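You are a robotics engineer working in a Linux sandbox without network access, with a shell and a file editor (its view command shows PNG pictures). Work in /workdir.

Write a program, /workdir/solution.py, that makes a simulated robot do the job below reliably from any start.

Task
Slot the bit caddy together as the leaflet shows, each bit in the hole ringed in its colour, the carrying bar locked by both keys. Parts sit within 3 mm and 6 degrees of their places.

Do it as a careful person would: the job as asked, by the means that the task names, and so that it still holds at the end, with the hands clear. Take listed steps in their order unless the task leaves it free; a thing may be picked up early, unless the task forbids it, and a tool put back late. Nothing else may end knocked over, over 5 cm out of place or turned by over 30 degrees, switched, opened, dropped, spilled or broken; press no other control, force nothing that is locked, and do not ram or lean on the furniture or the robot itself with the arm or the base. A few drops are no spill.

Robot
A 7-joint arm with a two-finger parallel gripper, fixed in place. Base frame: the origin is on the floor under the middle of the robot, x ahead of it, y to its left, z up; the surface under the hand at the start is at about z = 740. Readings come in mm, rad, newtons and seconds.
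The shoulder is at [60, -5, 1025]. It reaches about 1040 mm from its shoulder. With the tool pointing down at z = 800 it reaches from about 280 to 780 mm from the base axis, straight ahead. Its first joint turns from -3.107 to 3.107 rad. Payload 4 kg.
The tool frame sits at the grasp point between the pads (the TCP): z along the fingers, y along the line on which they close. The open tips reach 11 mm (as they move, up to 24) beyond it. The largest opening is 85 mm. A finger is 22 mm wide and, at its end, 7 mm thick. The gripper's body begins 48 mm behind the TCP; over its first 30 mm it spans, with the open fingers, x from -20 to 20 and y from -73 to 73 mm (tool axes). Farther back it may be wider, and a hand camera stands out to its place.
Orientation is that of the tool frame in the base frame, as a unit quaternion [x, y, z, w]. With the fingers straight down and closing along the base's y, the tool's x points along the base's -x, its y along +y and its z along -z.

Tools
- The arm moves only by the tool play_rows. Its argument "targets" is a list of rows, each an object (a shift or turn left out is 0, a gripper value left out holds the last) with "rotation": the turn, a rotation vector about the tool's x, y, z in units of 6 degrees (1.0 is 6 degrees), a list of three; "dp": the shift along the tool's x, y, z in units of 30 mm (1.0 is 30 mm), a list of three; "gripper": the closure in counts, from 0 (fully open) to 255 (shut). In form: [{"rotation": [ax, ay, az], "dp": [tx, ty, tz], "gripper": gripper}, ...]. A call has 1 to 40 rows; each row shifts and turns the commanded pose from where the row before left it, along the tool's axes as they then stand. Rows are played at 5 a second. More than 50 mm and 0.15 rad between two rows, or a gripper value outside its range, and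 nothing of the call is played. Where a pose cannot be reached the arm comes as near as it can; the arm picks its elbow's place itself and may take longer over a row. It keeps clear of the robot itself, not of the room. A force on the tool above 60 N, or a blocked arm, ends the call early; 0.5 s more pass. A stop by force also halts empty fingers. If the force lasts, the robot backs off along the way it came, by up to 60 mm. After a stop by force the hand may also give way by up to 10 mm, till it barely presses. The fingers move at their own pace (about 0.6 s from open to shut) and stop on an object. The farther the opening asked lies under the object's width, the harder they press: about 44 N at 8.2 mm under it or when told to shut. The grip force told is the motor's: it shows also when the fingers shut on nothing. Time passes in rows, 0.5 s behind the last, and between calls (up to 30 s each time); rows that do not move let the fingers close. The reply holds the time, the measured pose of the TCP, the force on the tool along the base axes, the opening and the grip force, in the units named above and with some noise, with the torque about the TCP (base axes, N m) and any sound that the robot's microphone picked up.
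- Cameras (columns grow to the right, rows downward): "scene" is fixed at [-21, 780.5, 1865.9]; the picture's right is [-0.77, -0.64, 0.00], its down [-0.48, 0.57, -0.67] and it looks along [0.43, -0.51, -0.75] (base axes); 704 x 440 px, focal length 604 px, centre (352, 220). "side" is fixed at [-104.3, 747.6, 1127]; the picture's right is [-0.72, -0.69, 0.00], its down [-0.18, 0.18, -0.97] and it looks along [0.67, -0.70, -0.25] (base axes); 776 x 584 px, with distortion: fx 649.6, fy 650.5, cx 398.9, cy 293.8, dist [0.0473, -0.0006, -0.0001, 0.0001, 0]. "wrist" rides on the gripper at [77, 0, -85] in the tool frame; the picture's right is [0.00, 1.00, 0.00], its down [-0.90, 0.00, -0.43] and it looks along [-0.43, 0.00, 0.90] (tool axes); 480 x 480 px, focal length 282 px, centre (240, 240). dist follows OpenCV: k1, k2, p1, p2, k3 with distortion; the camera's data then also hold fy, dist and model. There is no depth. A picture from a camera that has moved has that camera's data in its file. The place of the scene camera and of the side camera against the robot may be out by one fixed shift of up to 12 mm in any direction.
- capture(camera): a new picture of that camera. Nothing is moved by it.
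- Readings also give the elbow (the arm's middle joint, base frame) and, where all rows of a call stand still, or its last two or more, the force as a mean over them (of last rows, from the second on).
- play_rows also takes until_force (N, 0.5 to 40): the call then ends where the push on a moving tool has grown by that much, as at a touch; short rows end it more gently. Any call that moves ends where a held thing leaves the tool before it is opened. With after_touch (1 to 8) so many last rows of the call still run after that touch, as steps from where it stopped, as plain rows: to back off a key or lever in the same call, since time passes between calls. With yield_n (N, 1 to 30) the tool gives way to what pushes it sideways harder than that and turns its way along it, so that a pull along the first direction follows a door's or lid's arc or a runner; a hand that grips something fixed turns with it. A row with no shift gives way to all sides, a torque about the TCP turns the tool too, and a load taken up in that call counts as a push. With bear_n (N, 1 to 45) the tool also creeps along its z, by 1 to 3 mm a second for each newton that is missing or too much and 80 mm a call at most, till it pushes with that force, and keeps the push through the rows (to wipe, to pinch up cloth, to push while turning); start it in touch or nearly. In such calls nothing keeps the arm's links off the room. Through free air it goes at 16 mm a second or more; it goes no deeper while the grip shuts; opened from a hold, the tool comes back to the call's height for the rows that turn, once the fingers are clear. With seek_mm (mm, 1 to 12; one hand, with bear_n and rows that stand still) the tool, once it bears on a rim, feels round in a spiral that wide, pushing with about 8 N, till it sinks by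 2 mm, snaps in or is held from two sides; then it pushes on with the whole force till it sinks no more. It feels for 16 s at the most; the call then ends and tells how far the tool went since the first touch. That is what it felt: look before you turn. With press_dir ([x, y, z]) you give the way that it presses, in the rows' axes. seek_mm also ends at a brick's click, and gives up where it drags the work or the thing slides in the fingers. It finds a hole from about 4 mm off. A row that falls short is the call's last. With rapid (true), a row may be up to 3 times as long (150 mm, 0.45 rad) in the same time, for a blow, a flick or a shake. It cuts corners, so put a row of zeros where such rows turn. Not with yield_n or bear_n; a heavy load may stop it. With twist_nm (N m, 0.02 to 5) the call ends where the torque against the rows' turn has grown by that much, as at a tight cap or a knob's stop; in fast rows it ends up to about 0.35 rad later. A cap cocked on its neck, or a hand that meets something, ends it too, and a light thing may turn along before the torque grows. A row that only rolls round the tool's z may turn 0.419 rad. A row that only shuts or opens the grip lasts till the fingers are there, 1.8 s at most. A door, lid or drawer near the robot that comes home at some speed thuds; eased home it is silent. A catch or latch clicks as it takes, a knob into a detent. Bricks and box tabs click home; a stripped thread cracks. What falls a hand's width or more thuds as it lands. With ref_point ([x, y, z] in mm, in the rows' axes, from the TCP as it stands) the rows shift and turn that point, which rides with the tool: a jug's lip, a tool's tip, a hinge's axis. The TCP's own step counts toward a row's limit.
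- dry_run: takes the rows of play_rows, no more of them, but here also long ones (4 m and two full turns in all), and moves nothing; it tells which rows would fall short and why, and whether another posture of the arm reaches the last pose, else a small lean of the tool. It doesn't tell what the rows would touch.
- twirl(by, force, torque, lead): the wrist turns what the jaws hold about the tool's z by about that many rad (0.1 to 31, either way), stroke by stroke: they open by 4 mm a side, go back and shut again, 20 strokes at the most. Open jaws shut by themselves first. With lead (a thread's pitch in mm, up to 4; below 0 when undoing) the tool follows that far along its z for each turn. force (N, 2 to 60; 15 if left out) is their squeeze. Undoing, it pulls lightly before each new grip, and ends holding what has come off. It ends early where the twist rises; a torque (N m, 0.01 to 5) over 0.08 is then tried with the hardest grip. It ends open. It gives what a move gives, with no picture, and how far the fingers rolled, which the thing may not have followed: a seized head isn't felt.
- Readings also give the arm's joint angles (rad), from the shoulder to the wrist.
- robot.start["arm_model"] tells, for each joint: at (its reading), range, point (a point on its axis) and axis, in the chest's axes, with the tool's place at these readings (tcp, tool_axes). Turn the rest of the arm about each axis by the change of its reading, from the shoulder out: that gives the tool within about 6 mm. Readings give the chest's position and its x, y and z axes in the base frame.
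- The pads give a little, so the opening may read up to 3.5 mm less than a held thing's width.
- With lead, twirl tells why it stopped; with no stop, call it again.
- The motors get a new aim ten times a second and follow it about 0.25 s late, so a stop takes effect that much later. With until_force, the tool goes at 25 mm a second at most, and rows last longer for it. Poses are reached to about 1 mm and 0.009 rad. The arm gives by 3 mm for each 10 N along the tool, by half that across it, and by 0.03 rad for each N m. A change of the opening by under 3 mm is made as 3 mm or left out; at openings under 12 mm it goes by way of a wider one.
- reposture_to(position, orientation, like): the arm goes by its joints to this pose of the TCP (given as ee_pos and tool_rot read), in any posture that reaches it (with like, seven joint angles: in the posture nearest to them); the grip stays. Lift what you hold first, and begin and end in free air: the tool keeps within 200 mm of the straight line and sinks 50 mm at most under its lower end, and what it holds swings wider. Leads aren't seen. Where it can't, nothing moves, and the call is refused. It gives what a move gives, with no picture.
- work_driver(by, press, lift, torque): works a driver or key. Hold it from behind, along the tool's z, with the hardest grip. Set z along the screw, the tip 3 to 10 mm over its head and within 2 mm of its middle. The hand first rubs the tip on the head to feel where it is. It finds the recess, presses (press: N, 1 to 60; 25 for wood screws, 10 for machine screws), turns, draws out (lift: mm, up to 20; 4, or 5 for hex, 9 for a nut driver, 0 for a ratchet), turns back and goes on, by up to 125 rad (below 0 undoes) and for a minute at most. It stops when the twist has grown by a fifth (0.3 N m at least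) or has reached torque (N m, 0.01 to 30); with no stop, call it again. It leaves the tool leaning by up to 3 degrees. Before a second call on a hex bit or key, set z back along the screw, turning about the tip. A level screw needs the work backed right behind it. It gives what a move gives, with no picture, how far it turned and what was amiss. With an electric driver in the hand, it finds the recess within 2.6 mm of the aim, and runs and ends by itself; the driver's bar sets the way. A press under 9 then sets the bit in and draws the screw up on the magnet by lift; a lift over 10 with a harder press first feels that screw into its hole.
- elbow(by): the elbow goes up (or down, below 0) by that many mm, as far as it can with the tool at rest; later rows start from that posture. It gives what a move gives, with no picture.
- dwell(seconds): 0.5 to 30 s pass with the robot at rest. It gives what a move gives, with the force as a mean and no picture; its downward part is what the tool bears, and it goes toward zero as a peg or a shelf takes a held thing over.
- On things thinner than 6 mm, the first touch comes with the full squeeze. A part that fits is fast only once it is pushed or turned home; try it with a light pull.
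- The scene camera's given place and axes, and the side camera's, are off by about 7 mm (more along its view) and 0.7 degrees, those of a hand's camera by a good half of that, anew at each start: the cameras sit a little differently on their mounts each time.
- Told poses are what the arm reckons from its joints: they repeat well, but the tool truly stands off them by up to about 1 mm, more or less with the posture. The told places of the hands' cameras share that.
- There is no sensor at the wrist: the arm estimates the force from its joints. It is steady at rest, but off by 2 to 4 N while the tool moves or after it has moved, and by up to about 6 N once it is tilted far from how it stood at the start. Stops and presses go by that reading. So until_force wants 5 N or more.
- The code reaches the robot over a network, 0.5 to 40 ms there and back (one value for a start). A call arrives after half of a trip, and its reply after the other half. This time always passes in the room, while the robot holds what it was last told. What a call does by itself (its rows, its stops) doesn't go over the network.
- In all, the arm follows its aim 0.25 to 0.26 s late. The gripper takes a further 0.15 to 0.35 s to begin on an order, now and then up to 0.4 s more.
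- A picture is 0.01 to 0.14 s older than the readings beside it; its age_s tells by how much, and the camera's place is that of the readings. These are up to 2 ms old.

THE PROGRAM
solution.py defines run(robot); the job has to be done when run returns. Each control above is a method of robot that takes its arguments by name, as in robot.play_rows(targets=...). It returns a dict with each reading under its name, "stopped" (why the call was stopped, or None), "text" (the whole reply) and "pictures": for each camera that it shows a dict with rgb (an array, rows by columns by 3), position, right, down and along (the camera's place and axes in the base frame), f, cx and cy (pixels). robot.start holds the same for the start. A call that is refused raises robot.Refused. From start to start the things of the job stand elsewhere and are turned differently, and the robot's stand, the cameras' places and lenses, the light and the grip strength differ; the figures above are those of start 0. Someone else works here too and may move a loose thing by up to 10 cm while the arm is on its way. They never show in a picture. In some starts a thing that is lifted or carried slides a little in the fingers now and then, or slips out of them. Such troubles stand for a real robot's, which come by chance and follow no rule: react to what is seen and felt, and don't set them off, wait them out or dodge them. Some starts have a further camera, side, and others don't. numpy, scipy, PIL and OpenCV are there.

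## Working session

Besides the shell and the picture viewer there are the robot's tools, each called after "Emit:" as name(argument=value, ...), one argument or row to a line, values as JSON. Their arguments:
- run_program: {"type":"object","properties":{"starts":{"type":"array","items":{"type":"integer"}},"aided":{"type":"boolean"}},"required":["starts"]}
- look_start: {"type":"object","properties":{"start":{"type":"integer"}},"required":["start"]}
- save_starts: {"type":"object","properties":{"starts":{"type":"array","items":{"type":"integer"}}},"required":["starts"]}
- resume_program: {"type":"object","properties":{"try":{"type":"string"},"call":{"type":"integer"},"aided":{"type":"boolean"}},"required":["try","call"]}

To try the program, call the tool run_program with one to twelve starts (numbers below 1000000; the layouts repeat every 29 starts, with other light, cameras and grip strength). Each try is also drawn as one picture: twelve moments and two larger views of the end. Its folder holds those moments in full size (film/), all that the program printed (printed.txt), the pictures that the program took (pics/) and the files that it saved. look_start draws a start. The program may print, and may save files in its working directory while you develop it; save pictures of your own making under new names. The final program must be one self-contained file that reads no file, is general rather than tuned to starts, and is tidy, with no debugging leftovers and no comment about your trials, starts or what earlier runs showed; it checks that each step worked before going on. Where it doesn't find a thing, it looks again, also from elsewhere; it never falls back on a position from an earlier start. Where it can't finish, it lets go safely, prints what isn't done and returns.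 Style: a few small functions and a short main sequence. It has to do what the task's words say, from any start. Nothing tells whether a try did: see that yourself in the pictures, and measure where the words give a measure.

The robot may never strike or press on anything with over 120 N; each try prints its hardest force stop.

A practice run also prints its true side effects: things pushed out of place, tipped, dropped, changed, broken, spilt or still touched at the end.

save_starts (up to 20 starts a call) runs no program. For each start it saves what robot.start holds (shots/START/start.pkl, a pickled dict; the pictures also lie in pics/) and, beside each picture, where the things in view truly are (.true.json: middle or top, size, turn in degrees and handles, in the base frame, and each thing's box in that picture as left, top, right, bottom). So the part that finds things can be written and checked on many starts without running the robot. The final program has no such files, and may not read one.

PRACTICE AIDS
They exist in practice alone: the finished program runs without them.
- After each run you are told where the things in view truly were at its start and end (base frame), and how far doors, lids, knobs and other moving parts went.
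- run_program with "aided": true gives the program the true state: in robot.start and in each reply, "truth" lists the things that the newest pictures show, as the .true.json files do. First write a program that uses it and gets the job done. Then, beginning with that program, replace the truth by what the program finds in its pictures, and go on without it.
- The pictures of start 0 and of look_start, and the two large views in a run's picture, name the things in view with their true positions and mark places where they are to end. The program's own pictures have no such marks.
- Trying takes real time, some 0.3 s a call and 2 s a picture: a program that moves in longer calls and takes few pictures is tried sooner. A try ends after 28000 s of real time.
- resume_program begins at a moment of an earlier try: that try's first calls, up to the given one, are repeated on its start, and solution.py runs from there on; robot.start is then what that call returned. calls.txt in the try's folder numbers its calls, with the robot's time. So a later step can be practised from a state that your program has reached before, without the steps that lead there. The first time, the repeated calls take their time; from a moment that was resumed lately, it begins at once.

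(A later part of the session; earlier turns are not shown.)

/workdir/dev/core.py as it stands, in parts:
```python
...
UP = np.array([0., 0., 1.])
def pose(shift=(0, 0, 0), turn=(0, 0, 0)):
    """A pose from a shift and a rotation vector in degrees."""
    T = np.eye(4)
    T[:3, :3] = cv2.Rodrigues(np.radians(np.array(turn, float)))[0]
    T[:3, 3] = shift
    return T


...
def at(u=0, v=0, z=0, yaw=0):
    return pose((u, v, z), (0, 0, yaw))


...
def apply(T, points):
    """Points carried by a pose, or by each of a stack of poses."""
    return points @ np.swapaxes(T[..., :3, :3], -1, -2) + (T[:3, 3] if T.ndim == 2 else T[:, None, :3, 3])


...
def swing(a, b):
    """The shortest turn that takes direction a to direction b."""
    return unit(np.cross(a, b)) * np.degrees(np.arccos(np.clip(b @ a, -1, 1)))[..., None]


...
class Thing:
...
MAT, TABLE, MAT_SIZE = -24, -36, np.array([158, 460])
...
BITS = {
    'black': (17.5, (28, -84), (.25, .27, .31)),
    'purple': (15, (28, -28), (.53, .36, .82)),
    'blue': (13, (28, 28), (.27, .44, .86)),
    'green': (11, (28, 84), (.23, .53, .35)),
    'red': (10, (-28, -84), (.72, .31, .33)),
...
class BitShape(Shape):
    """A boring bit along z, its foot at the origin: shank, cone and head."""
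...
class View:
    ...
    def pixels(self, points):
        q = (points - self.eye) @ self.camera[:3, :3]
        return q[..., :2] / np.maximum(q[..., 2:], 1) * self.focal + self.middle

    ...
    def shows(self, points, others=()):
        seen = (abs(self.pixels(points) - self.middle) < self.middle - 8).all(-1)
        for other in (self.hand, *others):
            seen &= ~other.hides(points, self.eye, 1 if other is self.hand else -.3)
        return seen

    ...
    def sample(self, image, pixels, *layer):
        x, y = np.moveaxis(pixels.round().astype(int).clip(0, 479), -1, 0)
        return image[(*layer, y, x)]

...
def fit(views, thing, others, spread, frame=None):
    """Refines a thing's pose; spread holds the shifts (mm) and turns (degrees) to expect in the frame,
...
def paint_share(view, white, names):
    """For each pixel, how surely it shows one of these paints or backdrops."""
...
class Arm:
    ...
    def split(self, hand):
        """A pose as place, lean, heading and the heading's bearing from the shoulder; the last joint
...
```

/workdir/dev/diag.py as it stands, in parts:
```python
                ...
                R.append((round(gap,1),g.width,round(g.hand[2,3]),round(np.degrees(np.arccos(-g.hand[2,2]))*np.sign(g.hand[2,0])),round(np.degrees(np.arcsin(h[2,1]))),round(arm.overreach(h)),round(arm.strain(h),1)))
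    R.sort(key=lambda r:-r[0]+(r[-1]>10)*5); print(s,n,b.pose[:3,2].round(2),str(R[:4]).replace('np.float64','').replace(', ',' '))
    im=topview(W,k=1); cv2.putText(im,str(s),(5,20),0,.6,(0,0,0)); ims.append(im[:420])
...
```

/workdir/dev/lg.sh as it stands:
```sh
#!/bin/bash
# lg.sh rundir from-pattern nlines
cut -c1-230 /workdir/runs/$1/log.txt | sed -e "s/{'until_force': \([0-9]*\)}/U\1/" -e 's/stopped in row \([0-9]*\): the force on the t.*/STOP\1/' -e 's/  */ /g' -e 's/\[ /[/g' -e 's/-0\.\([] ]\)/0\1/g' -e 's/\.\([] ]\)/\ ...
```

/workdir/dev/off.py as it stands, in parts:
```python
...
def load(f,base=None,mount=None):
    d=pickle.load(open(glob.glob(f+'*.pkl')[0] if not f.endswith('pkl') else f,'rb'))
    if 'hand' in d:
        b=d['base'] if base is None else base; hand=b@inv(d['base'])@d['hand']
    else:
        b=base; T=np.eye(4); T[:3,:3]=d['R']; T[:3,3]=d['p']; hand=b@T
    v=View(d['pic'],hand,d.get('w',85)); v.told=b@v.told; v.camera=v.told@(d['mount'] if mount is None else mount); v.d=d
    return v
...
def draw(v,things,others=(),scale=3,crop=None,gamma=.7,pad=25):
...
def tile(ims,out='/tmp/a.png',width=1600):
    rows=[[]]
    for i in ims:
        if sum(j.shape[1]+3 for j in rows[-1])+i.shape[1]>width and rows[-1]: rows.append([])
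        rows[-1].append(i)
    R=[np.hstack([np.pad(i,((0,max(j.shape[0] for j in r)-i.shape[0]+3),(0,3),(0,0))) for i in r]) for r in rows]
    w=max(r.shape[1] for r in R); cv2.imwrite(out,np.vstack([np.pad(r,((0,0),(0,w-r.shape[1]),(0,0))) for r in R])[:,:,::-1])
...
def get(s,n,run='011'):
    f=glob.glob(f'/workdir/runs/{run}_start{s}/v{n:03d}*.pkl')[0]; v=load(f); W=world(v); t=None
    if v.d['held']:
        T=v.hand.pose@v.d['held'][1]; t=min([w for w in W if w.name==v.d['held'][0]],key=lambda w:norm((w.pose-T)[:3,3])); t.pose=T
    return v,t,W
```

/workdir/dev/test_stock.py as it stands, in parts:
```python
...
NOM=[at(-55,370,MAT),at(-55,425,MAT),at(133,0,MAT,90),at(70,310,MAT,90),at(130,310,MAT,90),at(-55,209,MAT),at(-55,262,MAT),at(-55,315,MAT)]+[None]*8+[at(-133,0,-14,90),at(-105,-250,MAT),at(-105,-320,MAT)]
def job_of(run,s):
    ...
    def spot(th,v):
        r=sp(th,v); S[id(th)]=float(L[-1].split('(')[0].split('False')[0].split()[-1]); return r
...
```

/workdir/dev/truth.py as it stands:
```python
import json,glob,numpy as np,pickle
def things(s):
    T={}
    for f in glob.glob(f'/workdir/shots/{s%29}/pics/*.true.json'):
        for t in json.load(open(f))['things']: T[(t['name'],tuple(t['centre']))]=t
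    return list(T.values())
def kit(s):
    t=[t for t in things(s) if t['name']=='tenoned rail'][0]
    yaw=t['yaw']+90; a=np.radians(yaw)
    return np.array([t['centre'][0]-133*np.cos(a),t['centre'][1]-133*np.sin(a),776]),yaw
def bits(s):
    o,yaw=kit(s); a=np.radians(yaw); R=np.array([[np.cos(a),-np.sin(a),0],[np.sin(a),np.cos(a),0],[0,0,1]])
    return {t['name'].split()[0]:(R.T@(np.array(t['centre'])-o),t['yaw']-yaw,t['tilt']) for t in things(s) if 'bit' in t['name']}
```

View /workdir/runs/012_start252/film/11_41s.png

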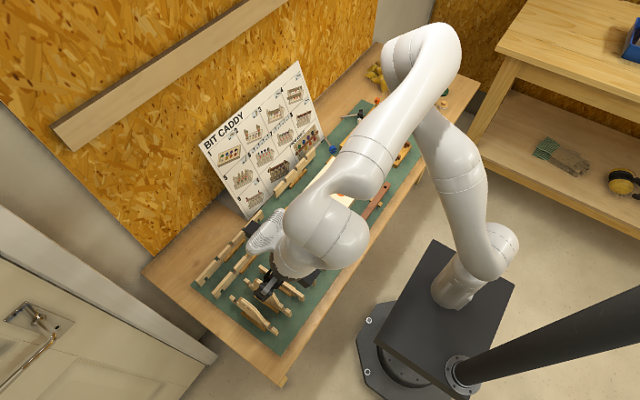

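Emit:
resume_program(
  try="012_start252",
  call=21,
)

```text
start 252: the program ran to its end; ended at 41 s after 3 calls; force stops 0; side effects: none; picture: runs/013_start252/film.png
truly, at the start (base frame, mm): gable end middle [445.0, 360.0, 826.0], turned 0.0 degrees; long side rail middle [570.0, 245.0, 772.0], turned -90.0 degrees; gable end middle [445.0, 305.0, 826.0], turned 0.0 degrees; long side rail middle [630.0, 245.0, 772.0], turned -90.0 degrees; tenoned rail middle [633.0, -65.0, 782.0], turned -90.0 degrees; cross divider middle [445.0, 250.0, 772.0], turned 0.0 degrees; cross divider middle [445.0, 197.0, 772.0], turned 0.0 degrees; cross divider middle [445.0, 144.0, 772.0], turned 0.0 degrees; white boring bit middle [565.0, -344.0, 795.0], turned -90.0 degrees; yellow boring bit middle [495.0, -406.0, 795.0], turned -90.0 degrees; orange boring bit middle [565.0, -468.0, 795.0], turned -90.0 degrees; red boring bit middle [495.0, -282.0, 795.0], turned -90.0 degrees; green boring bit middle [551.0, -569.0, 748.0], turned -64.0 degrees; blue boring bit middle [628.0, -252.0, 761.0], turned -125.0 degrees; purple boring bit middle [446.0, -335.0, 762.0], turned -164.0 degrees; black boring bit middle [635.0, -416.0, 762.0], turned -54.0 degrees
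truly, at the end (base frame, mm): gable end middle [445.0, 360.0, 826.0], turned 0.0 degrees; long side rail middle [570.0, 245.0, 772.0], turned -90.0 degrees; gable end middle [445.0, 305.0, 826.0], turned 0.0 degrees; long side rail middle [630.0, 245.0, 772.0], turned -90.0 degrees; tenoned rail middle [633.0, -65.0, 782.0], turned -90.0 degrees; cross divider middle [445.0, 250.0, 772.0], turned 0.0 degrees; cross divider middle [445.0, 197.0, 772.0], turned 0.0 degrees; cross divider middle [445.0, 144.0, 772.0], turned 0.0 degrees; white boring bit middle [565.0, -344.0, 795.0], turned -90.0 degrees; yellow boring bit middle [495.0, -406.0, 795.0], turned -90.0 degrees; orange boring bit middle [565.0, -468.0, 795.0], turned -90.0 degrees; red boring bit middle [495.0, -282.0, 795.0], turned -90.0 degrees; green boring bit middle [551.0, -569.0, 748.0], turned -64.0 degrees; blue boring bit middle [628.0, -252.0, 761.0], turned -125.0 degrees; purple boring bit middle [446.0, -335.0, 762.0], turned -164.0 degrees; black boring bit middle [634.0, -415.0, 762.0], turned -55.0 degrees
0.421, 1.124, -0.227] [168.0, -135.0, 1408.1]
False time: 39.7
ee_pos: [391.4, 289.4, 967.3]
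tool_rot: [0.985, 0.0, 0.17, -0.002]
wrist_force: [0.0, -0.2, 1.0]
moment: [-0.18, 0.07, 0.07]
width: 85.3
grasp_force: 0.1
joint angles: [3.06, -0.696, 1.634, 1.93, 1.091, 1.311, -1.78]
elbow: [324.8, -10.0, 1351.0]
out of reach, approached as far as the arm can: row 9 (row 9: joint 1 at its end (1 is at the shoulder); short by 14.0 mm and 0.017 rad)
joints allow a turn about the tool's z of: [1.222, -4.887]
chest position: [-0.1, 0.3, 1024.7]
chest axes: [[1.0, 0.0, 0.0], [0.0, 1.0, 0.0], [0.0, 0.0, 1.0]]
False time: 40.5
ee_pos: [392.5, 290.5, 968.1]
tool_rot: [0.985, -0.004, 0.173, -0.003]
wrist_force: [1.4, -1.4, -0.5]
moment: [-0.05, 0.2, -0.05]
width: 85.3
grasp_force: 0.0
joint angles: [3.063, -0.693, 1.639, 1.929, 1.094, 1.307, -1.787]
elbow: [324.0, -9.1, 1352.2]
out of reach, approached as far as the arm can: row 1 (row 1: joint 1 at its end (1 is at the shoulder); short by 31.0 mm and 0.035 rad)
joints allow a turn about the tool's z of: [1.222, -4.887]
chest position: [-0.1, 0.3, 1024.7]
chest axes: [[1.0, 0.0, 0.0], [0.0, 1.0, 0.0], [0.0, 0.0, 1.0]]
False time: 41.2
ee_pos: [393.2, 290.9, 968.9]
tool_rot: [0.984, -0.004, 0.175, -0.005]
wrist_force: [-0.1, -1.6, 0.1]
moment: [0.0, 0.19, -0.04]
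width: 85.3
grasp_force: 0.0
joint angles: [3.06, -0.689, 1.637, 1.932, 1.098, 1.302, -1.792]
elbow: [323.0, -9.2, 1353.0]
out of reach, approached as far as the arm can: row 1 (row 1: joint 1 at its end (1 is at the shoulder); short by 31.0 mm and 0.035 rad)
joints allow a turn about the tool's z of: [1.222, -4.887]
chest position: [-0.1, 0.3, 1024.7]
chest axes: [[1.0, 0.0, 0.0], [0.0, 1.0, 0.0], [0.0, 0.0, 1.0]]
{'at': [2.14082, -0.7477, 1.35822, 1.48632, 0.74613, 1.77605, 2.47208], 'range': [[-3.05433, 3.05433], [-2.19911, 2.19911], [-3.05433, 3.05433], [0.03491, 2.53073], [-3.05433, 3.05433], [-2.04204, 2.04204], [-3.05433, 3.05433]], 'point': [[60.0, 0.0, -128.4], [64.5, 2.9, 0.0], [147.1, -114.1, 154.3], [220.7, -231.4, 312.8], [377.1, -101.7, 359.7], [458.3, -37.3, 381.4], [458.3, -37.0, 214.0]], 'axis': [[0.0, 0.0, 1.0], [-0.8419, -0.5396, 0.0], [-0.3669, 0.5724, -0.7333], [-0.5645, 0.4896, 0.6646], [-0.7678, -0.6071, -0.2049], [-0.6203, 0.7844, 0.0002], [-0.0007, -0.0009, 1.0]], 'slides': [False, False, False, False, False, False, False], 'tcp': [458.4, -36.9, 71.9], 'tool_axes': [[-1.0, 0.0004, -0.0007], [0.0004, 1.0, 0.0009], [0.0007, 0.0009, -1.0]]}
```

```bash
cd /workdir
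cd dev; (OMP_NUM_THREADS=1 python test_stock.py 012 254 239 256 242 250 & OMP_NUM_THREADS=1 python test_stock.py 012 253 135 232 235 244; wait)
```

```text
254 131s blk 0.88/2 gab 0.72/1 gab 0.69/1 ten 0.81/1 sid 0.75/1 sid 0.70/0 div 0.82/1 div 0.83/1 div 0.78/1 bla 0.38/99!! pur 0.89/2 blu* 0.64/1 gre 0.53/99!! red 0.96/2 ora 0.98/2 yel 1.00/2 whi 0.97/2 bar 0.82/1 key 0.77/2 key 0.70/2
253 134s blk 0.68/1 gab 0.64/1 gab 0.60/1 ten 0.79/0 sid 0.78/1 sid 0.74/1 div 0.74/1 div 0.69/1 div 0.69/1 bla 0.75/2 pur* 0.57/2 blu* 0.67/0 gre* 0.70/2 red 0.98/1 ora 0.85/2 yel 0.97/2 whi 0.94/2 bar 0.83/1 key 0.72/1 key 0.70/1
239 131s blk 0.84/1 gab 0.73/2 gab 0.70/2 ten 0.75/1 sid 0.79/2 sid 0.78/2 div 0.89/2 div 0.84/2 div 0.79/1 bla 0.48/99!! pur* 0.61/1 blu 1.01/1 gre* 0.69/1 red 0.95/2 ora 0.99/1 yel 1.02/1 whi 0.89/1 bar 0.79/1 key 0.72/0 key 0.71/0
135 132s blk 0.89/2 gab 0.82/1 gab 0.79/1 ten 0.83/1 sid 0.89/1 sid 0.88/1 div 0.94/1 div 0.86/1 div 0.85/1 bla* 0.63/2 pur* 0.80/1 blu* 0.71/2 gre* 0.83/2 red 1.06/2 ora 0.94/5!! yel 1.12/2 whi 1.02/2 bar 0.91/1 key 0.83/2 key 0.82/1
256 132s blk 0.91/1 gab 0.83/1 gab 0.86/1 ten 0.89/1 sid 0.89/1 sid 0.93/1 div 0.98/1 div 0.92/1 div 0.92/1 bla 1.06/1 pur* 0.79/1 blu* 0.86/1 gre* 0.81/1 red 1.10/1 ora 1.10/1 yel 1.14/1 whi 1.12/1 bar 0.92/1 key 0.81/1 key 0.81/1
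232 132s blk 0.79/1 gab 0.75/2 gab 0.70/2 ten 0.84/1 sid 0.85/2 sid 0.81/2 div 0.91/2 div 0.79/2 div 0.73/2 bla 0.83/2 pur 0.91/2 blu* 0.73/2 gre* 0.67/1 red 0.97/2 ora 0.94/2 yel 0.91/2 whi 0.99/2 bar 0.86/1 key 0.75/1 key 0.74/1
242 124s blk 0.89/1 gab 0.80/1 gab 0.76/1 ten 0.93/1 sid 0.89/1 sid 0.85/1 div 0.95/1 div 0.89/1 div 0.86/1 bla 0.48/99!! pur 1.06/1 blu 0.83/1 gre* 0.72/3 red 1.10/1 ora 1.07/1 yel 1.02/1 whi 0.13/99!! bar 0.94/1 key 0.82/1 key 0.76/1
235 125s blk 0.92/1 gab 0.75/1 gab 0.67/1 ten 0.85/1 sid 0.82/1 sid 0.70/1 div 0.90/1 div 0.80/1 div 0.82/1 bla 0.38/99!! pur 0.53/99!! blu* 0.71/1 gre* 0.58/2 red 1.00/1 ora 1.06/2 yel 1.02/2 whi 1.03/1 bar 0.91/1 key 0.71/1 key 0.67/1
Still running in the background as job /tmp/bash_jobs.1000/4e71f03ca2f6 (pid 12361).
```

```bash
cd /workdir/dev; cat /tmp/bash_jobs.1000/4e71f03ca2f6/stdout | tail -2; cat > crops.py <<'EOF'
from off import *
import truth
ims=[]
for arg in sys.argv[1:]:
    s,name=arg.split(':'); s=int(s); c=truth.bits(s)[name][0]
    V=[load(f) for f in sorted(glob.glob(f'/workdir/runs/012_start{s}/v*_survey.pkl'))][:12]
    V=[v for v in V if v.shows(c[None])[0]]
    V=sorted(V,key=lambda v:norm(v.eye-c))[:5]
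    for v in V:
        p=v.pixels(c); im=np.pad((255*((v.rgb-10)/255)**.8).astype(np.uint8),((60,60),(60,60),(0,0)))
        x,y=(p+60).round().astype(int); ims.append(cv2.resize(im[y-52:y+52,x-52:x+52][::-1,::-1],None,fx=3,fy=3,interpolation=cv2.INTER_CUBIC))
    ims+= [np.zeros((312,312,3),np.uint8)]*(5-len(V))
tile(ims)
EOF
rm -f /tmp/a.png; python crops.py 254:black 239:black 235:black 242:black 235:purple
```

```text
242 124s blk 0.89/1 gab 0.80/1 gab 0.76/1 ten 0.93/1 sid 0.89/1 sid 0.85/1 div 0.95/1 div 0.89/1 div 0.86/1 bla 0.48/99!! pur 1.06/1 blu 0.83/1 gre* 0.72/3 red 1.10/1 ora 1.07/1 yel 1.02/1 whi 0.13/99!! bar 0.94/1 key 0.82/1 key 0.76/1
235 125s blk 0.92/1 gab 0.75/1 gab 0.67/1 ten 0.85/1 sid 0.82/1 sid 0.70/1 div 0.90/1 div 0.80/1 div 0.82/1 bla 0.38/99!! pur 0.53/99!! blu* 0.71/1 gre* 0.58/2 red 1.00/1 ora 1.06/2 yel 1.02/2 whi 1.03/1 bar 0.91/1 key 0.71/1 key 0.67/1
```

View /tmp/a.png

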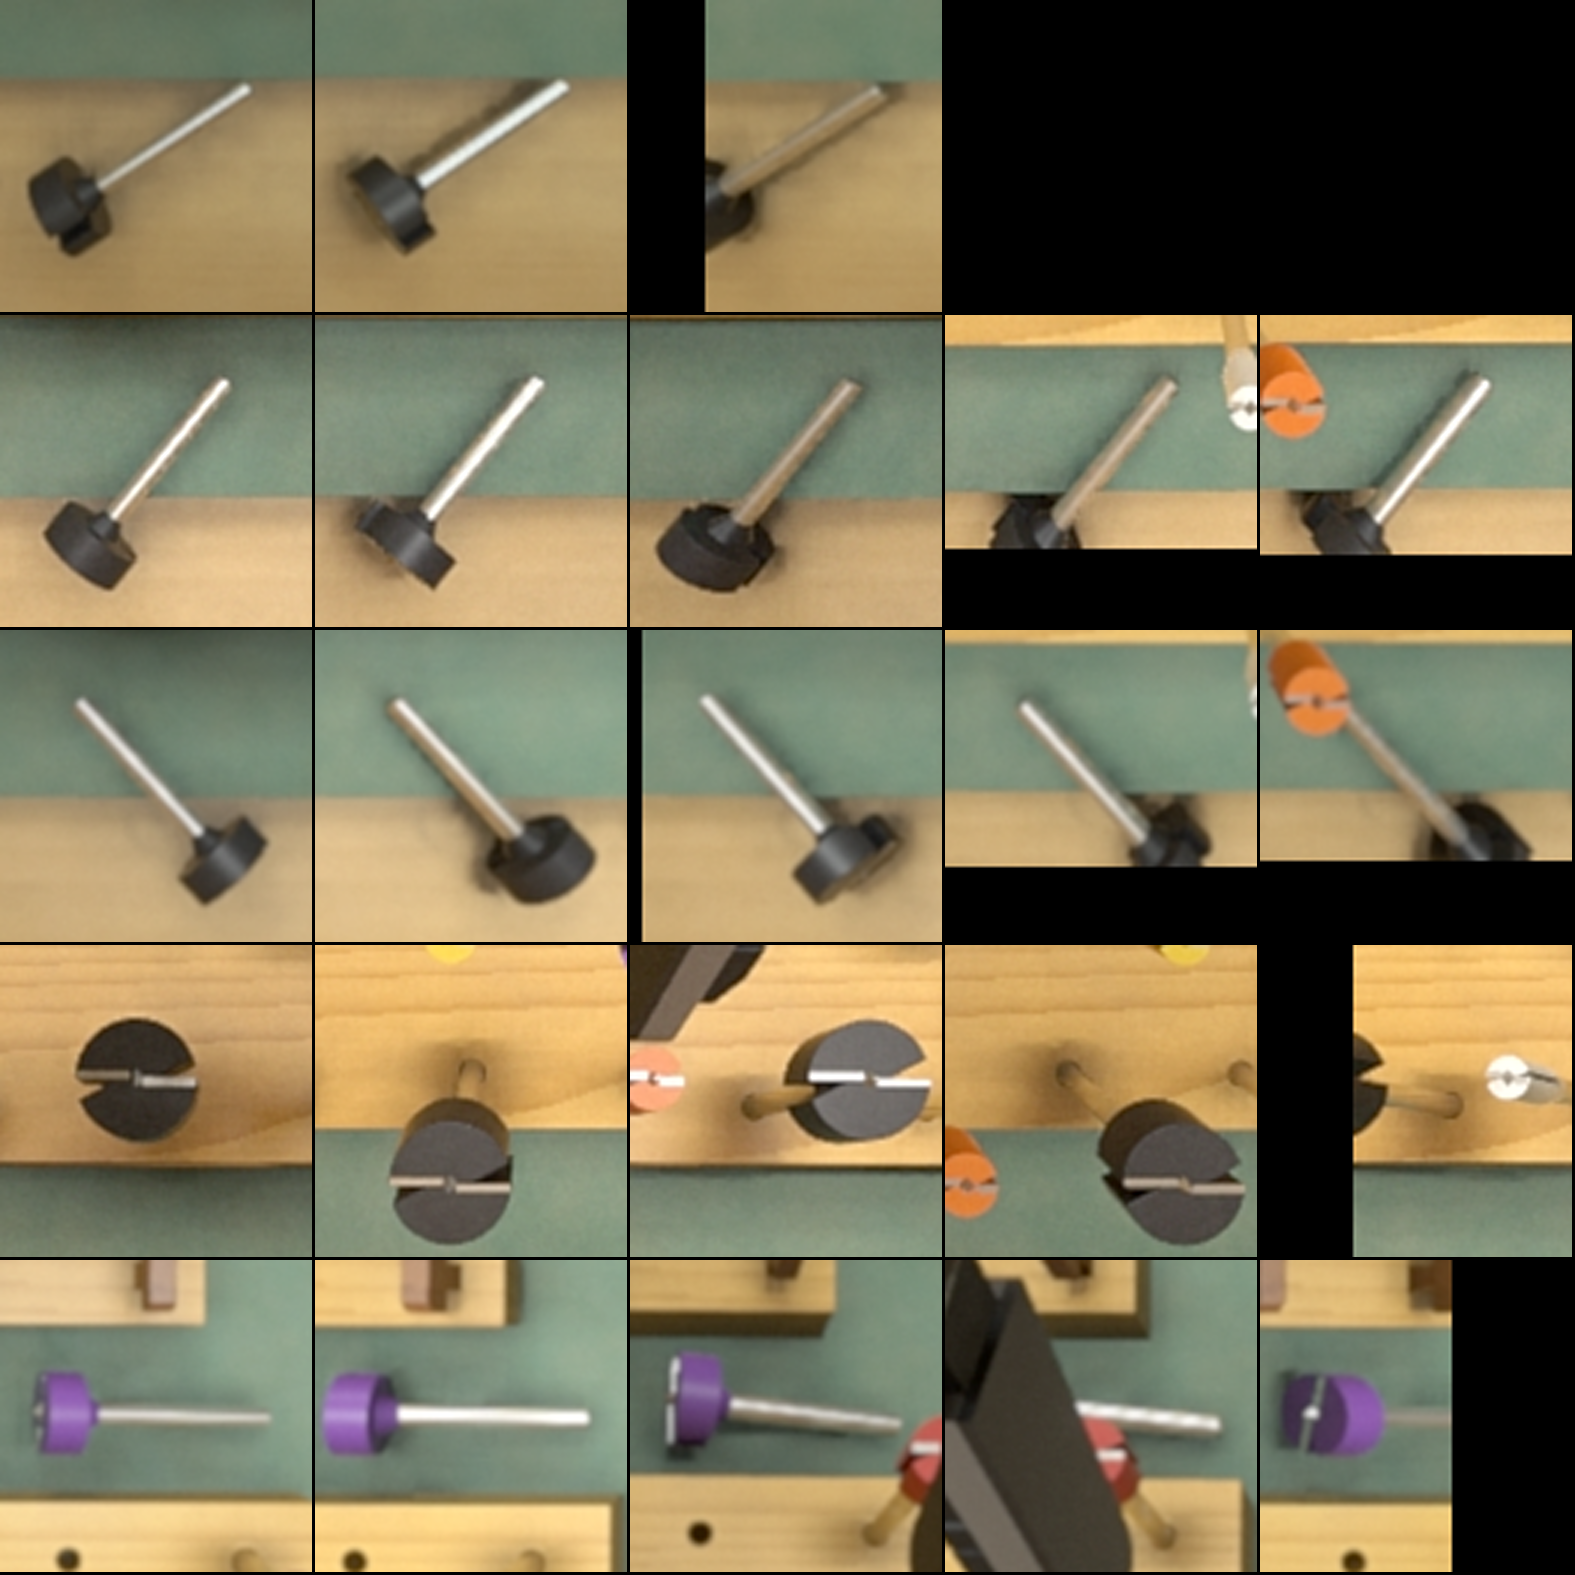

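```bash
cd /workdir/dev; cat > dbg_bit.py <<'EOF'
from test_stock import *
for arg in sys.argv[1:]:
    s,name=arg.split(':'); s=int(s); c=truth.bits(s)[name][0]
    j,V=job_of('012',s); j.block.pose=at(30,-310,MAT)
    for p,T in zip(j.parts,NOM):
        if T is not None: p.pose,p.lost=T,False
    bit=[b for b in j.bits if b.name==name][0]
    def bf(views,thing,others,guesses,spread,enough=np.inf):
        for w,thing.pose in guesses:
            g=thing.pose; sup=fit(views,thing,others,spread); h=apply(thing.pose,80*UP)
            sh=[round(float(v.sample(cv2.GaussianBlur(paint_share(v,j.white,[name]),(0,0),3),v.pixels(h))),2) for v in views if v.shows(h[None])[0]]
            print(f'  w{w:.2f} sup{sup:.2f} err0 {norm(apply(g,43.5*UP)-c):.0f} err {norm(apply(thing.pose,43.5*UP)-c):.0f}',h.round(),thing.pose[:3,2].round(2),sh)
        return 0
    core.best_fit=bf
    print(arg,c.round()); j.spot(bit,V)
EOF
(OMP_NUM_THREADS=1 python dbg_bit.py 254:black 239:black 235:black 242:black >/tmp/o1 &  OMP_NUM_THREADS=1 python dbg_bit.py 235:purple 242:white 254:green >/tmp/o2; wait); cat /tmp/o1 /tmp/o2 | cut -c1-150
```

```text
254:black [ 181. -359.  -20.]
  w0.72 sup0.22 err0 323 err 324 [ 26. -86.   3.] [0.95 0.32 0.03] [0.23, 0.16, 0.16, 0.16, 0.17]
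  w0.72 sup0.20 err0 341 err 340 [ 27. -86.   4.] [ 0.98 -0.22  0.02] [0.23, 0.16, 0.14, 0.17, 0.16]
  w0.72 sup0.19 err0 320 err 321 [ 25. -85.   2.] [ 0.89  0.42 -0.2 ] [0.24, 0.19, 0.15, 0.17, 0.19]
  w0.62 sup0.62 err0 375 err 379 [-182. -436.   62.] [ 0.14 -0.07  0.99] [0.6]
  w0.53 sup0.58 err0 3 err 8 [ 201. -392.  -18.] [ 0.54 -0.8   0.26] [0.72, 0.39]
  w0.53 sup0.58 err0 8 err 2 [ 200. -390.  -18.] [ 0.55 -0.83  0.08] [0.71, 0.5]
  w0.53 sup0.48 err0 14 err 5 [ 199. -390.  -16.] [ 0.62 -0.78  0.07] [0.71, 0.52]
239:black [ 143. -324.  -19.]
  w0.77 sup0.30 err0 303 err 303 [ 29. -84.   6.] [ 0.35 -0.93  0.14] [0.25, 0.19, 0.18, 0.37, 0.33]
  w0.77 sup0.25 err0 271 err 272 [ 25. -84.   3.] [0.92 0.39 0.05] [0.23, 0.25, 0.15, 0.19, 0.25]
  w0.77 sup0.25 err0 278 err 279 [ 25. -86.   2.] [ 0.95  0.18 -0.25] [0.29, 0.27, 0.22, 0.17, 0.17]
  w0.73 sup0.66 err0 2 err 1 [ 172. -348.  -17.] [ 0.76 -0.65  0.05] [0.7, 0.71, 0.56]
  w0.73 sup0.56 err0 11 err 4 [ 172. -348.  -17.] [ 0.83 -0.55  0.03] [0.71, 0.71, 0.56]
  w0.73 sup0.53 err0 10 err 4 [ 171. -348.  -16.] [ 0.7  -0.71  0.02] [0.71, 0.71, 0.59]
  w0.64 sup0.55 err0 781 err 779 [-184.  379.   60.] [ 0.04 -0.07  1.  ] [0.62]
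  w0.64 sup0.52 err0 762 err 759 [-180.  380.   56.] [-0.94  0.16  0.3 ] [0.66]
  w0.64 sup0.54 err0 761 err 760 [-179.  386.   58.] [-0.8   0.3   0.53] [0.68]
  w0.64 sup0.43 err0 764 err 765 [-181.  386.   57.] [-0.63  0.23  0.74] [0.68]
235:black [ 150. -332.  -19.]
  w0.71 sup0.21 err0 300 err 300 [ 28. -86.   6.] [ 0.97 -0.22  0.07] [0.35, 0.19, 0.14, 0.18, 0.2]
  w0.71 sup0.22 err0 284 err 284 [ 26. -84.   4.] [0.92 0.38 0.08] [0.19, 0.2, 0.13, 0.23, 0.24]
  w0.71 sup0.23 err0 296 err 295 [ 26. -86.   2.] [ 0.97 -0.01 -0.24] [0.23, 0.22, 0.14, 0.19, 0.24]
  w0.65 sup0.58 err0 1 err 2 [ 178. -308.  -18.] [0.74 0.67 0.06] [0.5, 0.64, 0.66]
  w0.65 sup0.41 err0 60 err 59 [ 172. -309.  -14.] [ 0.27 -0.96  0.12] [0.58, 0.64, 0.68]
  w0.65 sup0.51 err0 10 err 3 [ 178. -307.  -17.] [0.8  0.61 0.02] [0.51, 0.63, 0.68]
  w0.60 sup0.46 err0 347 err 348 [-183. -257.   56.] [ 0.12 -0.02  0.99] [0.57]
  w0.60 sup0.38 err0 319 err 320 [-184. -248.   59.] [-0.86  0.01  0.51] [0.68]
  w0.60 sup0.28 err0 322 err 314 [-178. -251.   53.] [-0.78 -0.06  0.62] [0.63]
  w0.60 sup0.35 err0 339 err 338 [-183. -243.   57.] [-0.21  0.21  0.96] [0.65]
242:black [  65. -341.   19.]
  w0.57 sup0.85 err0 0 err 1 [  65. -342.   57.] [-0.   -0.01  1.  ] [0.24, 0.12, 0.2, 0.29]
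  w0.46 sup0.40 err0 610 err 612 [-180.  215.   60.] [ 0.09 -0.06  0.99] [0.52]
  w0.46 sup0.43 err0 595 err 594 [-176.  217.   62.] [-0.79  0.12  0.61] [0.5]
  w0.46 sup0.36 err0 623 err 621 [-183.  216.   62.] [-0.65 -0.58  0.49] [0.54]
  w0.46 sup0.38 err0 614 err 615 [-179.  218.   60.] [-0.74 -0.44  0.51] [0.51]
  w0.45 sup0.62 err0 265 err 265 [-182. -430.   63.] [ 0.08 -0.1   0.99] [0.47]
  w0.43 sup0.44 err0 364 err 366 [-180.  -71.   62.] [0.14 0.08 0.99] [0.52]
  w0.43 sup0.39 err0 343 err 346 [-181.  -69.   63.] [-0.43  0.4   0.81] [0.5]
  w0.43 sup0.39 err0 337 err 339 [-182.  -71.   60.] [-0.46  0.61  0.64] [0.52]
  w0.43 sup0.37 err0 351 err 351 [-182.  -75.   60.] [-0.42  0.1   0.9 ] [0.46]
235:purple [ -54. -245.  -14.]
  w1.00 sup0.53 err0 3 err 1 [ -55. -282.   -8.] [-0.01 -0.98  0.19] [0.94, 0.89, 0.84, 0.65]
  w1.00 sup0.40 err0 70 err 71 [ -55. -281.   -8.] [-0.22  0.97  0.13] [0.94, 0.92, 0.88, 0.72]
  w1.00 sup0.37 err0 70 err 70 [ -56. -280.   -7.] [-0.43  0.9  -0.08] [0.94, 0.92, 0.9, 0.77]
  w1.00 sup0.24 err0 203 err 203 [ 29. -29.   2.] [-0.18  0.98 -0.01] [0.25, 0.23, 0.25, 0.24]
  w1.00 sup0.25 err0 257 err 258 [ 28. -27.   6.] [ 0.54 -0.84 -0.02] [0.25, 0.31, 0.36, 0.36]
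  w1.00 sup0.24 err0 269 err 269 [ 29. -28.   1.] [-0.18 -0.98 -0.  ] [0.23, 0.21, 0.25, 0.24]
  w0.61 sup0.24 err0 236 err 236 [ 11. -15.  38.] [0.05 0.1  0.99] [0.41, 0.0, 0.0]
  w0.61 sup0.27 err0 265 err 262 [ 15. -23.  40.] [ 0.2  -0.81  0.55] [0.86, 0.11]
  w0.61 sup0.27 err0 260 err 259 [ 10. -23.  39.] [ 0.37 -0.77  0.51] [0.86, 0.08]
  w0.61 sup0.24 err0 267 err 264 [  8. -21.  41.] [-0.45 -0.7   0.56] [0.86, 0.02]
242:white [  65. -279.   19.]
  w0.42 sup0.32 err0 147 err 149 [  -3. -128.    3.] [-0.94  0.22  0.27] [0.37, 0.34, 0.2, 0.32, 0.35, 0.12]
  w0.42 sup0.30 err0 148 err 147 [  -3. -130.    4.] [-0.99  0.17  0.01] [0.33, 0.3, 0.2, 0.32, 0.34]
  w0.42 sup0.25 err0 141 err 140 [  -2. -128.    6.] [-0.9   0.42 -0.09] [0.34, 0.32, 0.2, 0.32, 0.34, 0.15]
254:green [ -19. -543.  -28.]
  w1.00 sup0.53 err0 2 err 2 [   9. -564.  -24.] [ 0.82 -0.56  0.11] [0.96, 0.89, 0.83, 0.96]
  w1.00 sup0.52 err0 68 err 67 [   8. -562.  -22.] [-0.99  0.07  0.08] [0.96, 0.89, 0.86, 0.96]
  w1.00 sup0.53 err0 64 err 65 [   8. -563.  -23.] [-0.99 -0.1   0.06] [0.96, 0.89, 0.86, 0.96]
  w1.00 sup0.25 err0 650 err 653 [26. 89.  7.] [ 0.84 -0.53  0.06] [0.16, 0.45, 0.57, 0.79, 0.79]
  w1.00 sup0.23 err0 598 err 596 [22. 85.  4.] [-0.27  0.96  0.06] [0.37, 0.31, 0.46, 0.5, 0.27]
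  w1.00 sup0.26 err0 598 err 594 [23. 84.  4.] [0.3  0.95 0.05] [0.28, 0.24, 0.35, 0.36, 0.21]
  w0.84 sup0.29 err0 123 err 118 [ -79. -628.   62.] [ 0.13 -0.06  0.99] [0.79]
```

```bash
cd /workdir; for s in 250 235; do echo "#### $s"; dev/lg.sh 012_start$s STOCK 100000 | grep -E "=====|plan|respot|measured|TROUBLE|in hand|pecks|left|sits|spot|T NEW" | awk '/===== gable/{exit} {print}' | sed -e 's/np.float64//g; s/array//g' | cut -c1-150; done
```

```text
#### 250
===== blue
 plan 5.1 w 26 [-17.42 0 84.67] [0.97 0 -0.26] src [124 -269 8 7 8 -83 -16] dst [61 -200 61 -72 -19 -75 -11] 24
 respot 0.82 0.82
 measured blue 0.82 0.85 [108.55 -187.88 -21.06 81.91 11.1 1.43]
 plan 6.2 w 26 [17.42 0 84.67] [-0.97 0 -0.26] src [123 -268 7 7 8 97 -16] dst [-17 -415 61 53 -53 -135 -34] 24
 respot 0.8 0.79
 measured blue 0.8 0.84 [109.32 -187.93 -21.11 71.66 -55.1 73.68]
 in hand 0.96 [0.69 0.27 0.07 0.14 0.35 0.04] None
 in hand 0.98 [-0.49 -0.31 -0.18 -0.06 0.19 -0.04] 0.438330850228585
 pecks 2 [0 0 0]
 left 0.2
 T NEW blue boring bit [-5 -403 19] 130.0 0
 sits 0.97 [-0.58 -0.56 0.53 -0.04 -0.03 0 ]
===== green
 plan 4.2 w 22 [-17.63 0 84.72] [0.97 0 -0.26] src [-36 -440 5 4 7 12 -38] dst [61 -200 61 -72 -19 -75 -11] 24
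 respot 0.69 0.69
 measured green 0.69 0.62 [-118.16 -456.7 -22.82 -20.16 81.89 -1.92]
 plan 11.4 w 22 [-22.46 0 83.95] [0.97 0 -0.26] src [-37 -445 7 12 13 15 -38] dst [60 -195 60 -72 -19 -75 -11] 24
 respot 0.67 0.74
 measured green 0.74 0.74 [38.75 -425.16 -5.63 13.36 -94.23 3.31]
TROUBLE the green is not as it seemed
 spot green 0.66 (([-116.65, -455.96, -20.49]), ([0.97, 0.21, 0.1 ]), (-0.57))
===== green
 plan 7.6 w 22 [-22.46 0 83.95] [0.97 0 -0.26] src [-36 -445 10 14 13 15 -38] dst [60 -195 60 -72 -19 -75 -11] 24
 respot 0.71 0.71
 measured green 0.71 0.68 [-117.57 -456.92 -20.75 -18.88 82.57 -0.22]
 plan 9.0 w 22 [-22.46 0 83.95] [0.97 0 -0.26] src [-37 -445 8 14 13 16 -38] dst [60 -195 60 -72 -19 -75 -11] 24
 respot 0.7 0.77
 measured green 0.77 0.89 [-118.6 -454.36 -22.25 -18.13 82.3 -2.21]
TROUBLE the green is not as it seemed
 spot green 0.67 (([-116.51, -456.11, -21.36]), ([0.97, 0.21, 0.1 ]), (-0.23))
===== green
 plan 9.0 w 22 [-22.46 0 83.95] [0.97 0 -0.26] src [-36 -446 9 15 13 15 -38] dst [60 -195 60 -72 -19 -75 -11] 24
 respot 0.73 0.73
 measured green 0.73 0.68 [-117.73 -457.01 -20.74 -18.59 82.74 0.36]
 plan 10.0 w 22 [-22.46 0 83.95] [0.97 0 -0.26] src [-37 -445 8 14 14 16 -38] dst [60 -195 60 -72 -19 -75 -11] 24
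 respot 0.72 0.73
 measured green 0.73 0.69 [-118.18 -456.05 -21.84 -19.1 82.07 -1.37]
TROUBLE the green is not as it seemed
 spot green 0.72 (([-116.63, -455.23, -21.16]), ([0.97, 0.2 , 0.1 ]), (-0.1))
===== green
 plan 8.6 w 22 [-22.46 0 83.95] [0.97 0 -0.26] src [-37 -440 10 1 9 12 -38] dst [60 -195 60 -72 -19 -75 -11] 24
 respot 0.66 0.71
 measured green 0.71 0.7 [38.6 -425.35 -4.89 12.6 -95.05 3.86]
 plan 6.2 w 22 [20.14 0 87.63] [-0.87 0 -0.5 ] src [-49 -443 6 11 -35 9 -39] dst [66 -197 64 -60 0 90 -11] 24
 respot 0.71 0.7
 measured green 0.71 0.66 [39.21 -424.21 -3.81 13.18 -94.82 4.53]
 in hand 0.7 [0 0 0 0 0 0] None
 pecks 1 [0 0 0]
 left -4.1
 T NEW green boring bit [65 -218 43] 158.0 180
 sits 0.65 [-0.05 0.46 4.71 -0.22 0.01 0 ]
#### 235
===== blue
 plan 7.2 w 8 [18.16 0 62.49] [-0.87 0 -0.5 ] src [123 -217 5 -14 -16 -45 -20] dst [-20 -288 39 30 -52 -150 -32] 24
 respot 0.82 0.38
 measured blue 0.82 0.86 [165.64 -258.71 -23.8 -55.81 -56.76 -0.55]
 plan 6.8 w 8 [18.16 0 62.49] [-0.87 0 -0.5 ] src [124 -218 5 -13 -14 -45 -20] dst [-20 -288 39 30 -52 -150 -32] 24
 respot 0.85 0.48
 measured blue 0.85 0.88 [165.6 -258.59 -23.72 -30.51 -75.48 -37.93]
 in hand 0.85 [0.01 -0.12 -0.86 -0.11 -4.18 -0.04] None
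 in hand 0.87 [-0.02 0.13 0.12 0.08 -1.52 0.04] 0.4643651914133855
 in hand 0.98 [1.04 0.14 0.79 -0.12 2.73 0.05] 0.4294377639775284
 in hand 0.96 [-0.14 0.09 0.11 -0.01 3.23 0.03] 0.37049720508548134
 in hand 0.92 [0.11 -0.06 0.51 0.08 1.67 -0.03] 0.27661444854191686
 pecks 22 [0.2 0 0 ]
 left -0.0
 T NEW blue boring bit [-6 -280 20] 178.0 0
 sits 0.89 [-0.46 -0.25 0.6 -0.01 0 0 ]
===== green
 plan 19.1 w 14 [32.54 -5 80 ] [-1 0 0] src [-51 -333 17 7 -14 -185 -37] dst [-87 -416 20 -5 3 -30 -46] 0
 respot 0.56 0.62
 measured green 0.62 0.61 [-27.11 -406.58 -27.09 -78.95 -13.17 -3.14]
 plan 18.3 w 14 [32.54 -5 80 ] [-1 0 0] src [-56 -336 13 13 -25 -175 -38] dst [-87 -416 20 -5 3 -30 -46] 0
 respot 0.56 0.59
 measured green 0.59 0.63 [-43.41 -409.38 -21.72 -83.46 4.83 -1.57]
TROUBLE the green is not as it seemed
 spot green 0.65 (([-44.18, -408.75, -25.94]), ([0.07, 0.99, 0.15]), (-1.38))
===== green
 plan 19.2 w 14 [32.54 -5 80 ] [-1 0 0] src [-51 -334 16 8 -13 -185 -37] dst [-87 -416 20 -5 3 -30 -46] 0
 respot 0.6 0.6
 measured green 0.6 0.62 [-43.54 -409.52 -22.53 -83.21 5.01 -1.68]
 plan 19.2 w 14 [32.54 -5 80 ] [-1 0 0] src [-50 -333 17 6 -13 -185 -37] dst [-87 -416 20 -5 3 -30 -46] 0
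 respot 0.59 0.63
 measured green 0.63 0.6 [-33.54 -409.5 -19.96 -84.69 -10.8 -7.33]
TROUBLE the green is not as it seemed
 spot green 0.62 (([-41.33, -410.08, -18.86]), ([0.04, 1 , 0.07]), (-0.16))
===== green
 plan 18.7 w 14 [32.54 -5 80 ] [-1 0 0] src [-50 -332 17 3 -13 -183 -37] dst [-87 -416 20 -5 3 -30 -46] 0
 respot 0.6 0.66
 measured green 0.66 0.62 [-32.5 -408.82 -20.68 -83.38 -11.82 -6.13]
 plan 18.2 w 14 [32.54 -5 80 ] [-1 0 0] src [-57 -334 14 7 -26 -177 -38] dst [-87 -416 20 -5 3 -30 -46] 0
 respot 0.62 0.6
 measured green 0.62 0.52 [-32.82 -408.9 -20.52 -47.66 -83.95 -89.21]
 T NEW green boring bit [-35 -362 -15] -132.0 85
TROUBLE the fingers missed the green
 T NEW green boring bit [-35 -364 -13] -133.0 89
 spot green 0.6 (([-35.44, -406.81, -25.58]), ([0 , 0.99, 0.16]), (-1.17))
 spot black 0.32 (([-193.72, 433.56, -29.01]), ([0.09, 0.05, 1 ]), (0.0))
 spot black 0.32 (([119.61, -361.66, -25.03]), ([0.73, 0.68, 0.08]), (-2.38))
```

```bash
cd /workdir/dev; ls ../runs/012_start250/*green*pkl ../runs/012_start235/*green*pkl | sed 's/.*start//' | tr '\n' ' '; cat > crop2.py <<'EOF'
from off import *
import truth
ims=[]; H=int(sys.argv[1])
for arg in sys.argv[2:]:
    run,s,name,ns=arg.split(':'); s=int(s); c=truth.bits(s)[name][0]
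    for n in ns.split(','):
        v,t,W=get(s,int(n),run)
        p=v.pixels(c); im=np.pad((255*((v.rgb-10)/255)**.8).astype(np.uint8),((200,200),(200,200),(0,0)))
        x,y=(p+200).round().astype(int); ims.append(cv2.resize(im[y-H:y+H,x-H:x+H][::-1,::-1],(390,390),interpolation=cv2.INTER_CUBIC))
tile(ims)
EOF
grep -h " look .*green" ../runs/012_start250/log.txt | head -0
```

```text
235/v027_green.pkl 235/v028_green.pkl 235/v029_green.pkl 235/v030_green.pkl 235/v031_green.pkl 235/v032_green.pkl 235/v033_green.pkl 235/v034_green.pkl 235/v035_green.pkl 235/v036_green.pkl 235/v037_green.pkl 235/v038_green.pkl 235/v039_green.pkl 235/v040_green.pkl 235/v041_green.pkl 235/v042_green.pkl 235/v043_green.pkl 235/v044_green.pkl 235/v045_green.pkl 235/v046_green.pkl 235/v047_green.pkl 235/v048_green.pkl 235/v049_green.pkl 235/v050_green.pkl 235/v051_green.pkl 235/v052_green.pkl 235/v053_green.pkl 235/v054_green.pkl 235/v055_green.pkl 235/v056_green.pkl 235/v057_green.pkl 235/v058_green.pkl 235/v059_green.pkl 235/v060_green.pkl 235/v061_green.pkl 235/v062_green.pkl 235/v063_green.pkl 235/v064_green.pkl 235/v065_green.pkl 235/v066_green.pkl 235/v067_green.pkl 235/v068_green.pkl 235/v069_green.pkl 235/v070_green.pkl 235/v071_green.pkl 250/v024_green.pkl 250/v025_green.pkl 250/v026_green.pkl 250/v027_green.pkl 250/v028_green.pkl 250/v029_green.pkl 250/v030_green.pkl 250/v031_green.pkl 250/v032_green.pkl 250/v033_green.pkl 250/v034_green.pkl 250/v035_green.pkl 250/v036_green.pkl 250/v037_green.pkl 250/v038_green.pkl 250/v039_green.pkl 250/v040_green.pkl 250/v041_green.pkl 250/v042_green.pkl 250/v043_green.pkl 250/v044_green.pkl 250/v045_green.pkl 250/v046_green.pkl 250/v047_green.pkl 250/v048_green.pkl 250/v049_green.pkl 250/v106_green.pkl 250/v107_green.pkl 250/v108_green.pkl 250/v109_green.pkl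 250/v110_green.pkl 250/v111_green.pkl 250/v112_green.pkl 250/v113_green.pkl 250/v114_green.pkl 250/v115_green.pkl 250/v116_green.pkl 250/v117_green.pkl 250/v118_green.pkl 250/v119_green.pkl 250/v120_green.pkl 250/v121_green.pkl 250/v122_green.pkl 250/v123_green.pkl 250/v124_green.pkl 250/v125_green.pkl 250/v126_green.pkl 250/v127_green.pkl 250/v128_green.pkl 250/v129_green.pkl 250/v130_green.pkl 250/v131_green.pkl 250/v132_green.pkl 250/v133_green.pkl 250/v134_green.pkl 250/v135_green.pkl 
```

```bash
cd /workdir/dev; rm -f /tmp/a.png; python crop2.py 100 012:250:green:24,25,26,46 012:235:green:27,28,29,43
```

```text
(no output)
```

View /tmp/a.png

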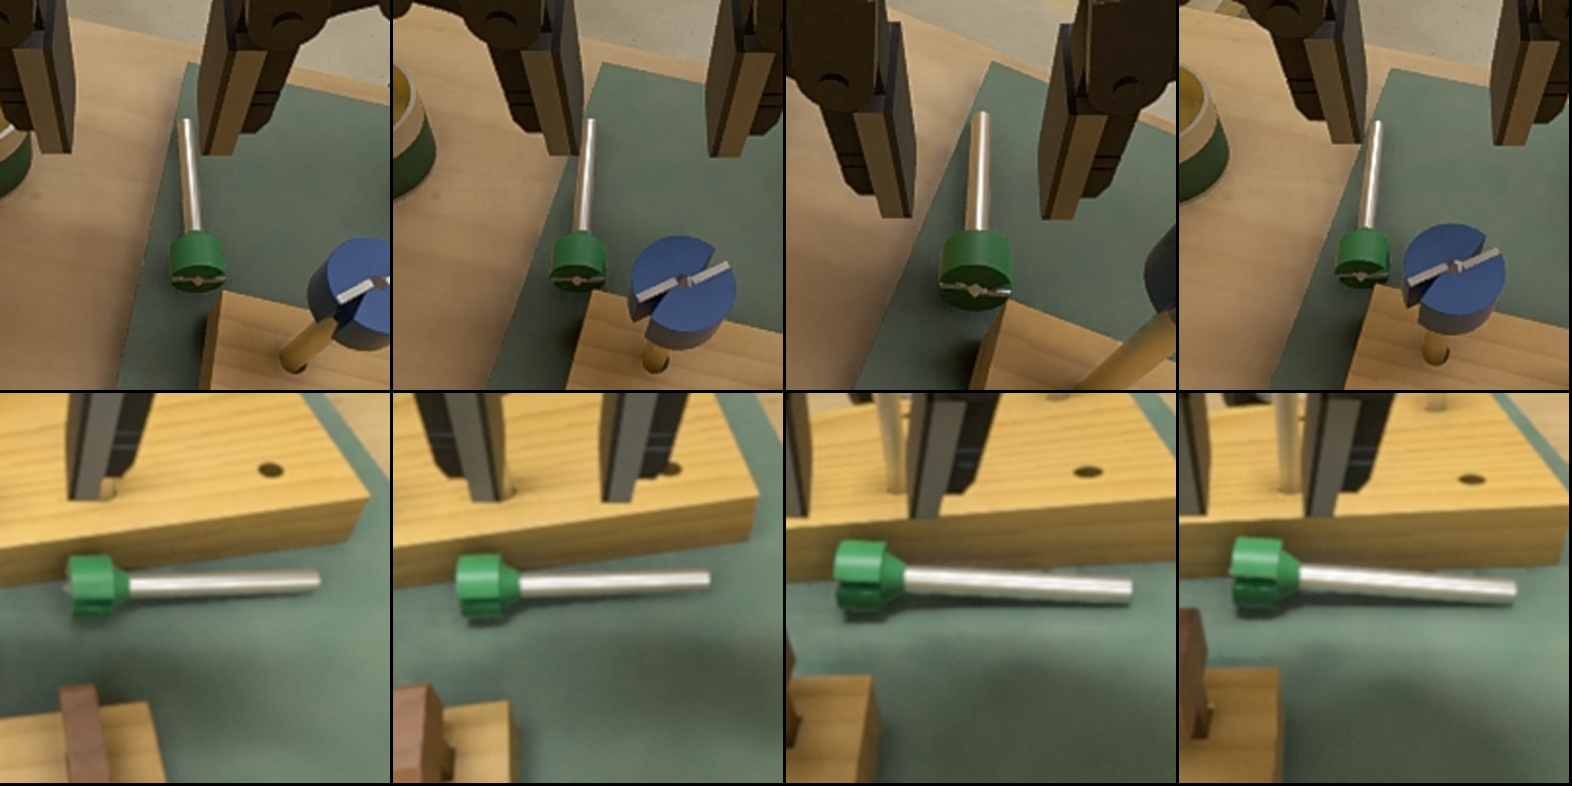

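```bash
cd /workdir/dev; cat > dbg2.py <<'EOF'
from off import *
import truth
ims=[]
for arg in sys.argv[1:]:
    run,s,name,ns=arg.split(':'); s=int(s); c,yaw,tilt=truth.bits(s)[name]
    G=[get(s,int(n),run) for n in ns.split(',')]; V=[g[0] for g in G]; W=[w for w in G[0][2] if w.name!=name and w.name!='key holder']
    b=Thing(name,BitShape(BITS[name][0])); best=[]
    for sg in (1,-1):
        a=np.radians(yaw); way=np.r_[sg*np.sin(np.radians(tilt))*np.array([np.sin(a),-np.cos(a)]),np.cos(np.radians(tilt))]
        b.pose=pose(c,swing(UP,way))@pose(-43.5*UP); T0=b.pose
        best.append((fit(V,b,W,(1,1,1,1,1,0)),b.pose,T0))
    sup,b.pose,T0=max(best,key=lambda x:x[0]); print(arg,[round(x[0],2) for x in best],(b.pose-T0)[:3,3].round(1),(apply(b.pose,80*UP)-apply(T0,80*UP)).round(1),tilt,T0[:3,3].round())
    for v in V: ims.append(draw(v,[b],W,scale=4,pad=10))
    P=b.pose; print('  single',[round(fit([v],Thing(name,b.shape,P),W,(1,1,1,1,1,0)),2) for v in V])
tile(ims)
EOF
rm -f /tmp/a.png; python dbg2.py 012:250:green:24,25,26 012:235:green:27,28,29
```

```text
012:250:green:24,25,26 [np.float64(0.75), np.float64(0.47)] [ 0.1 -0.2 -0.2] [ 0.3 -1.5  0.8] 85 [-117. -455.  -20.]
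  single [np.float64(0.73), np.float64(0.7), np.float64(0.81)]
012:235:green:27,28,29 [np.float64(0.56), np.float64(0.37)] [ 0.3  0.6 -1.3] [2.7 0.3 0.8] 85 [ -42. -410.  -20.]
  single [np.float64(0.62), np.float64(0.62), np.float64(0.69)]
```

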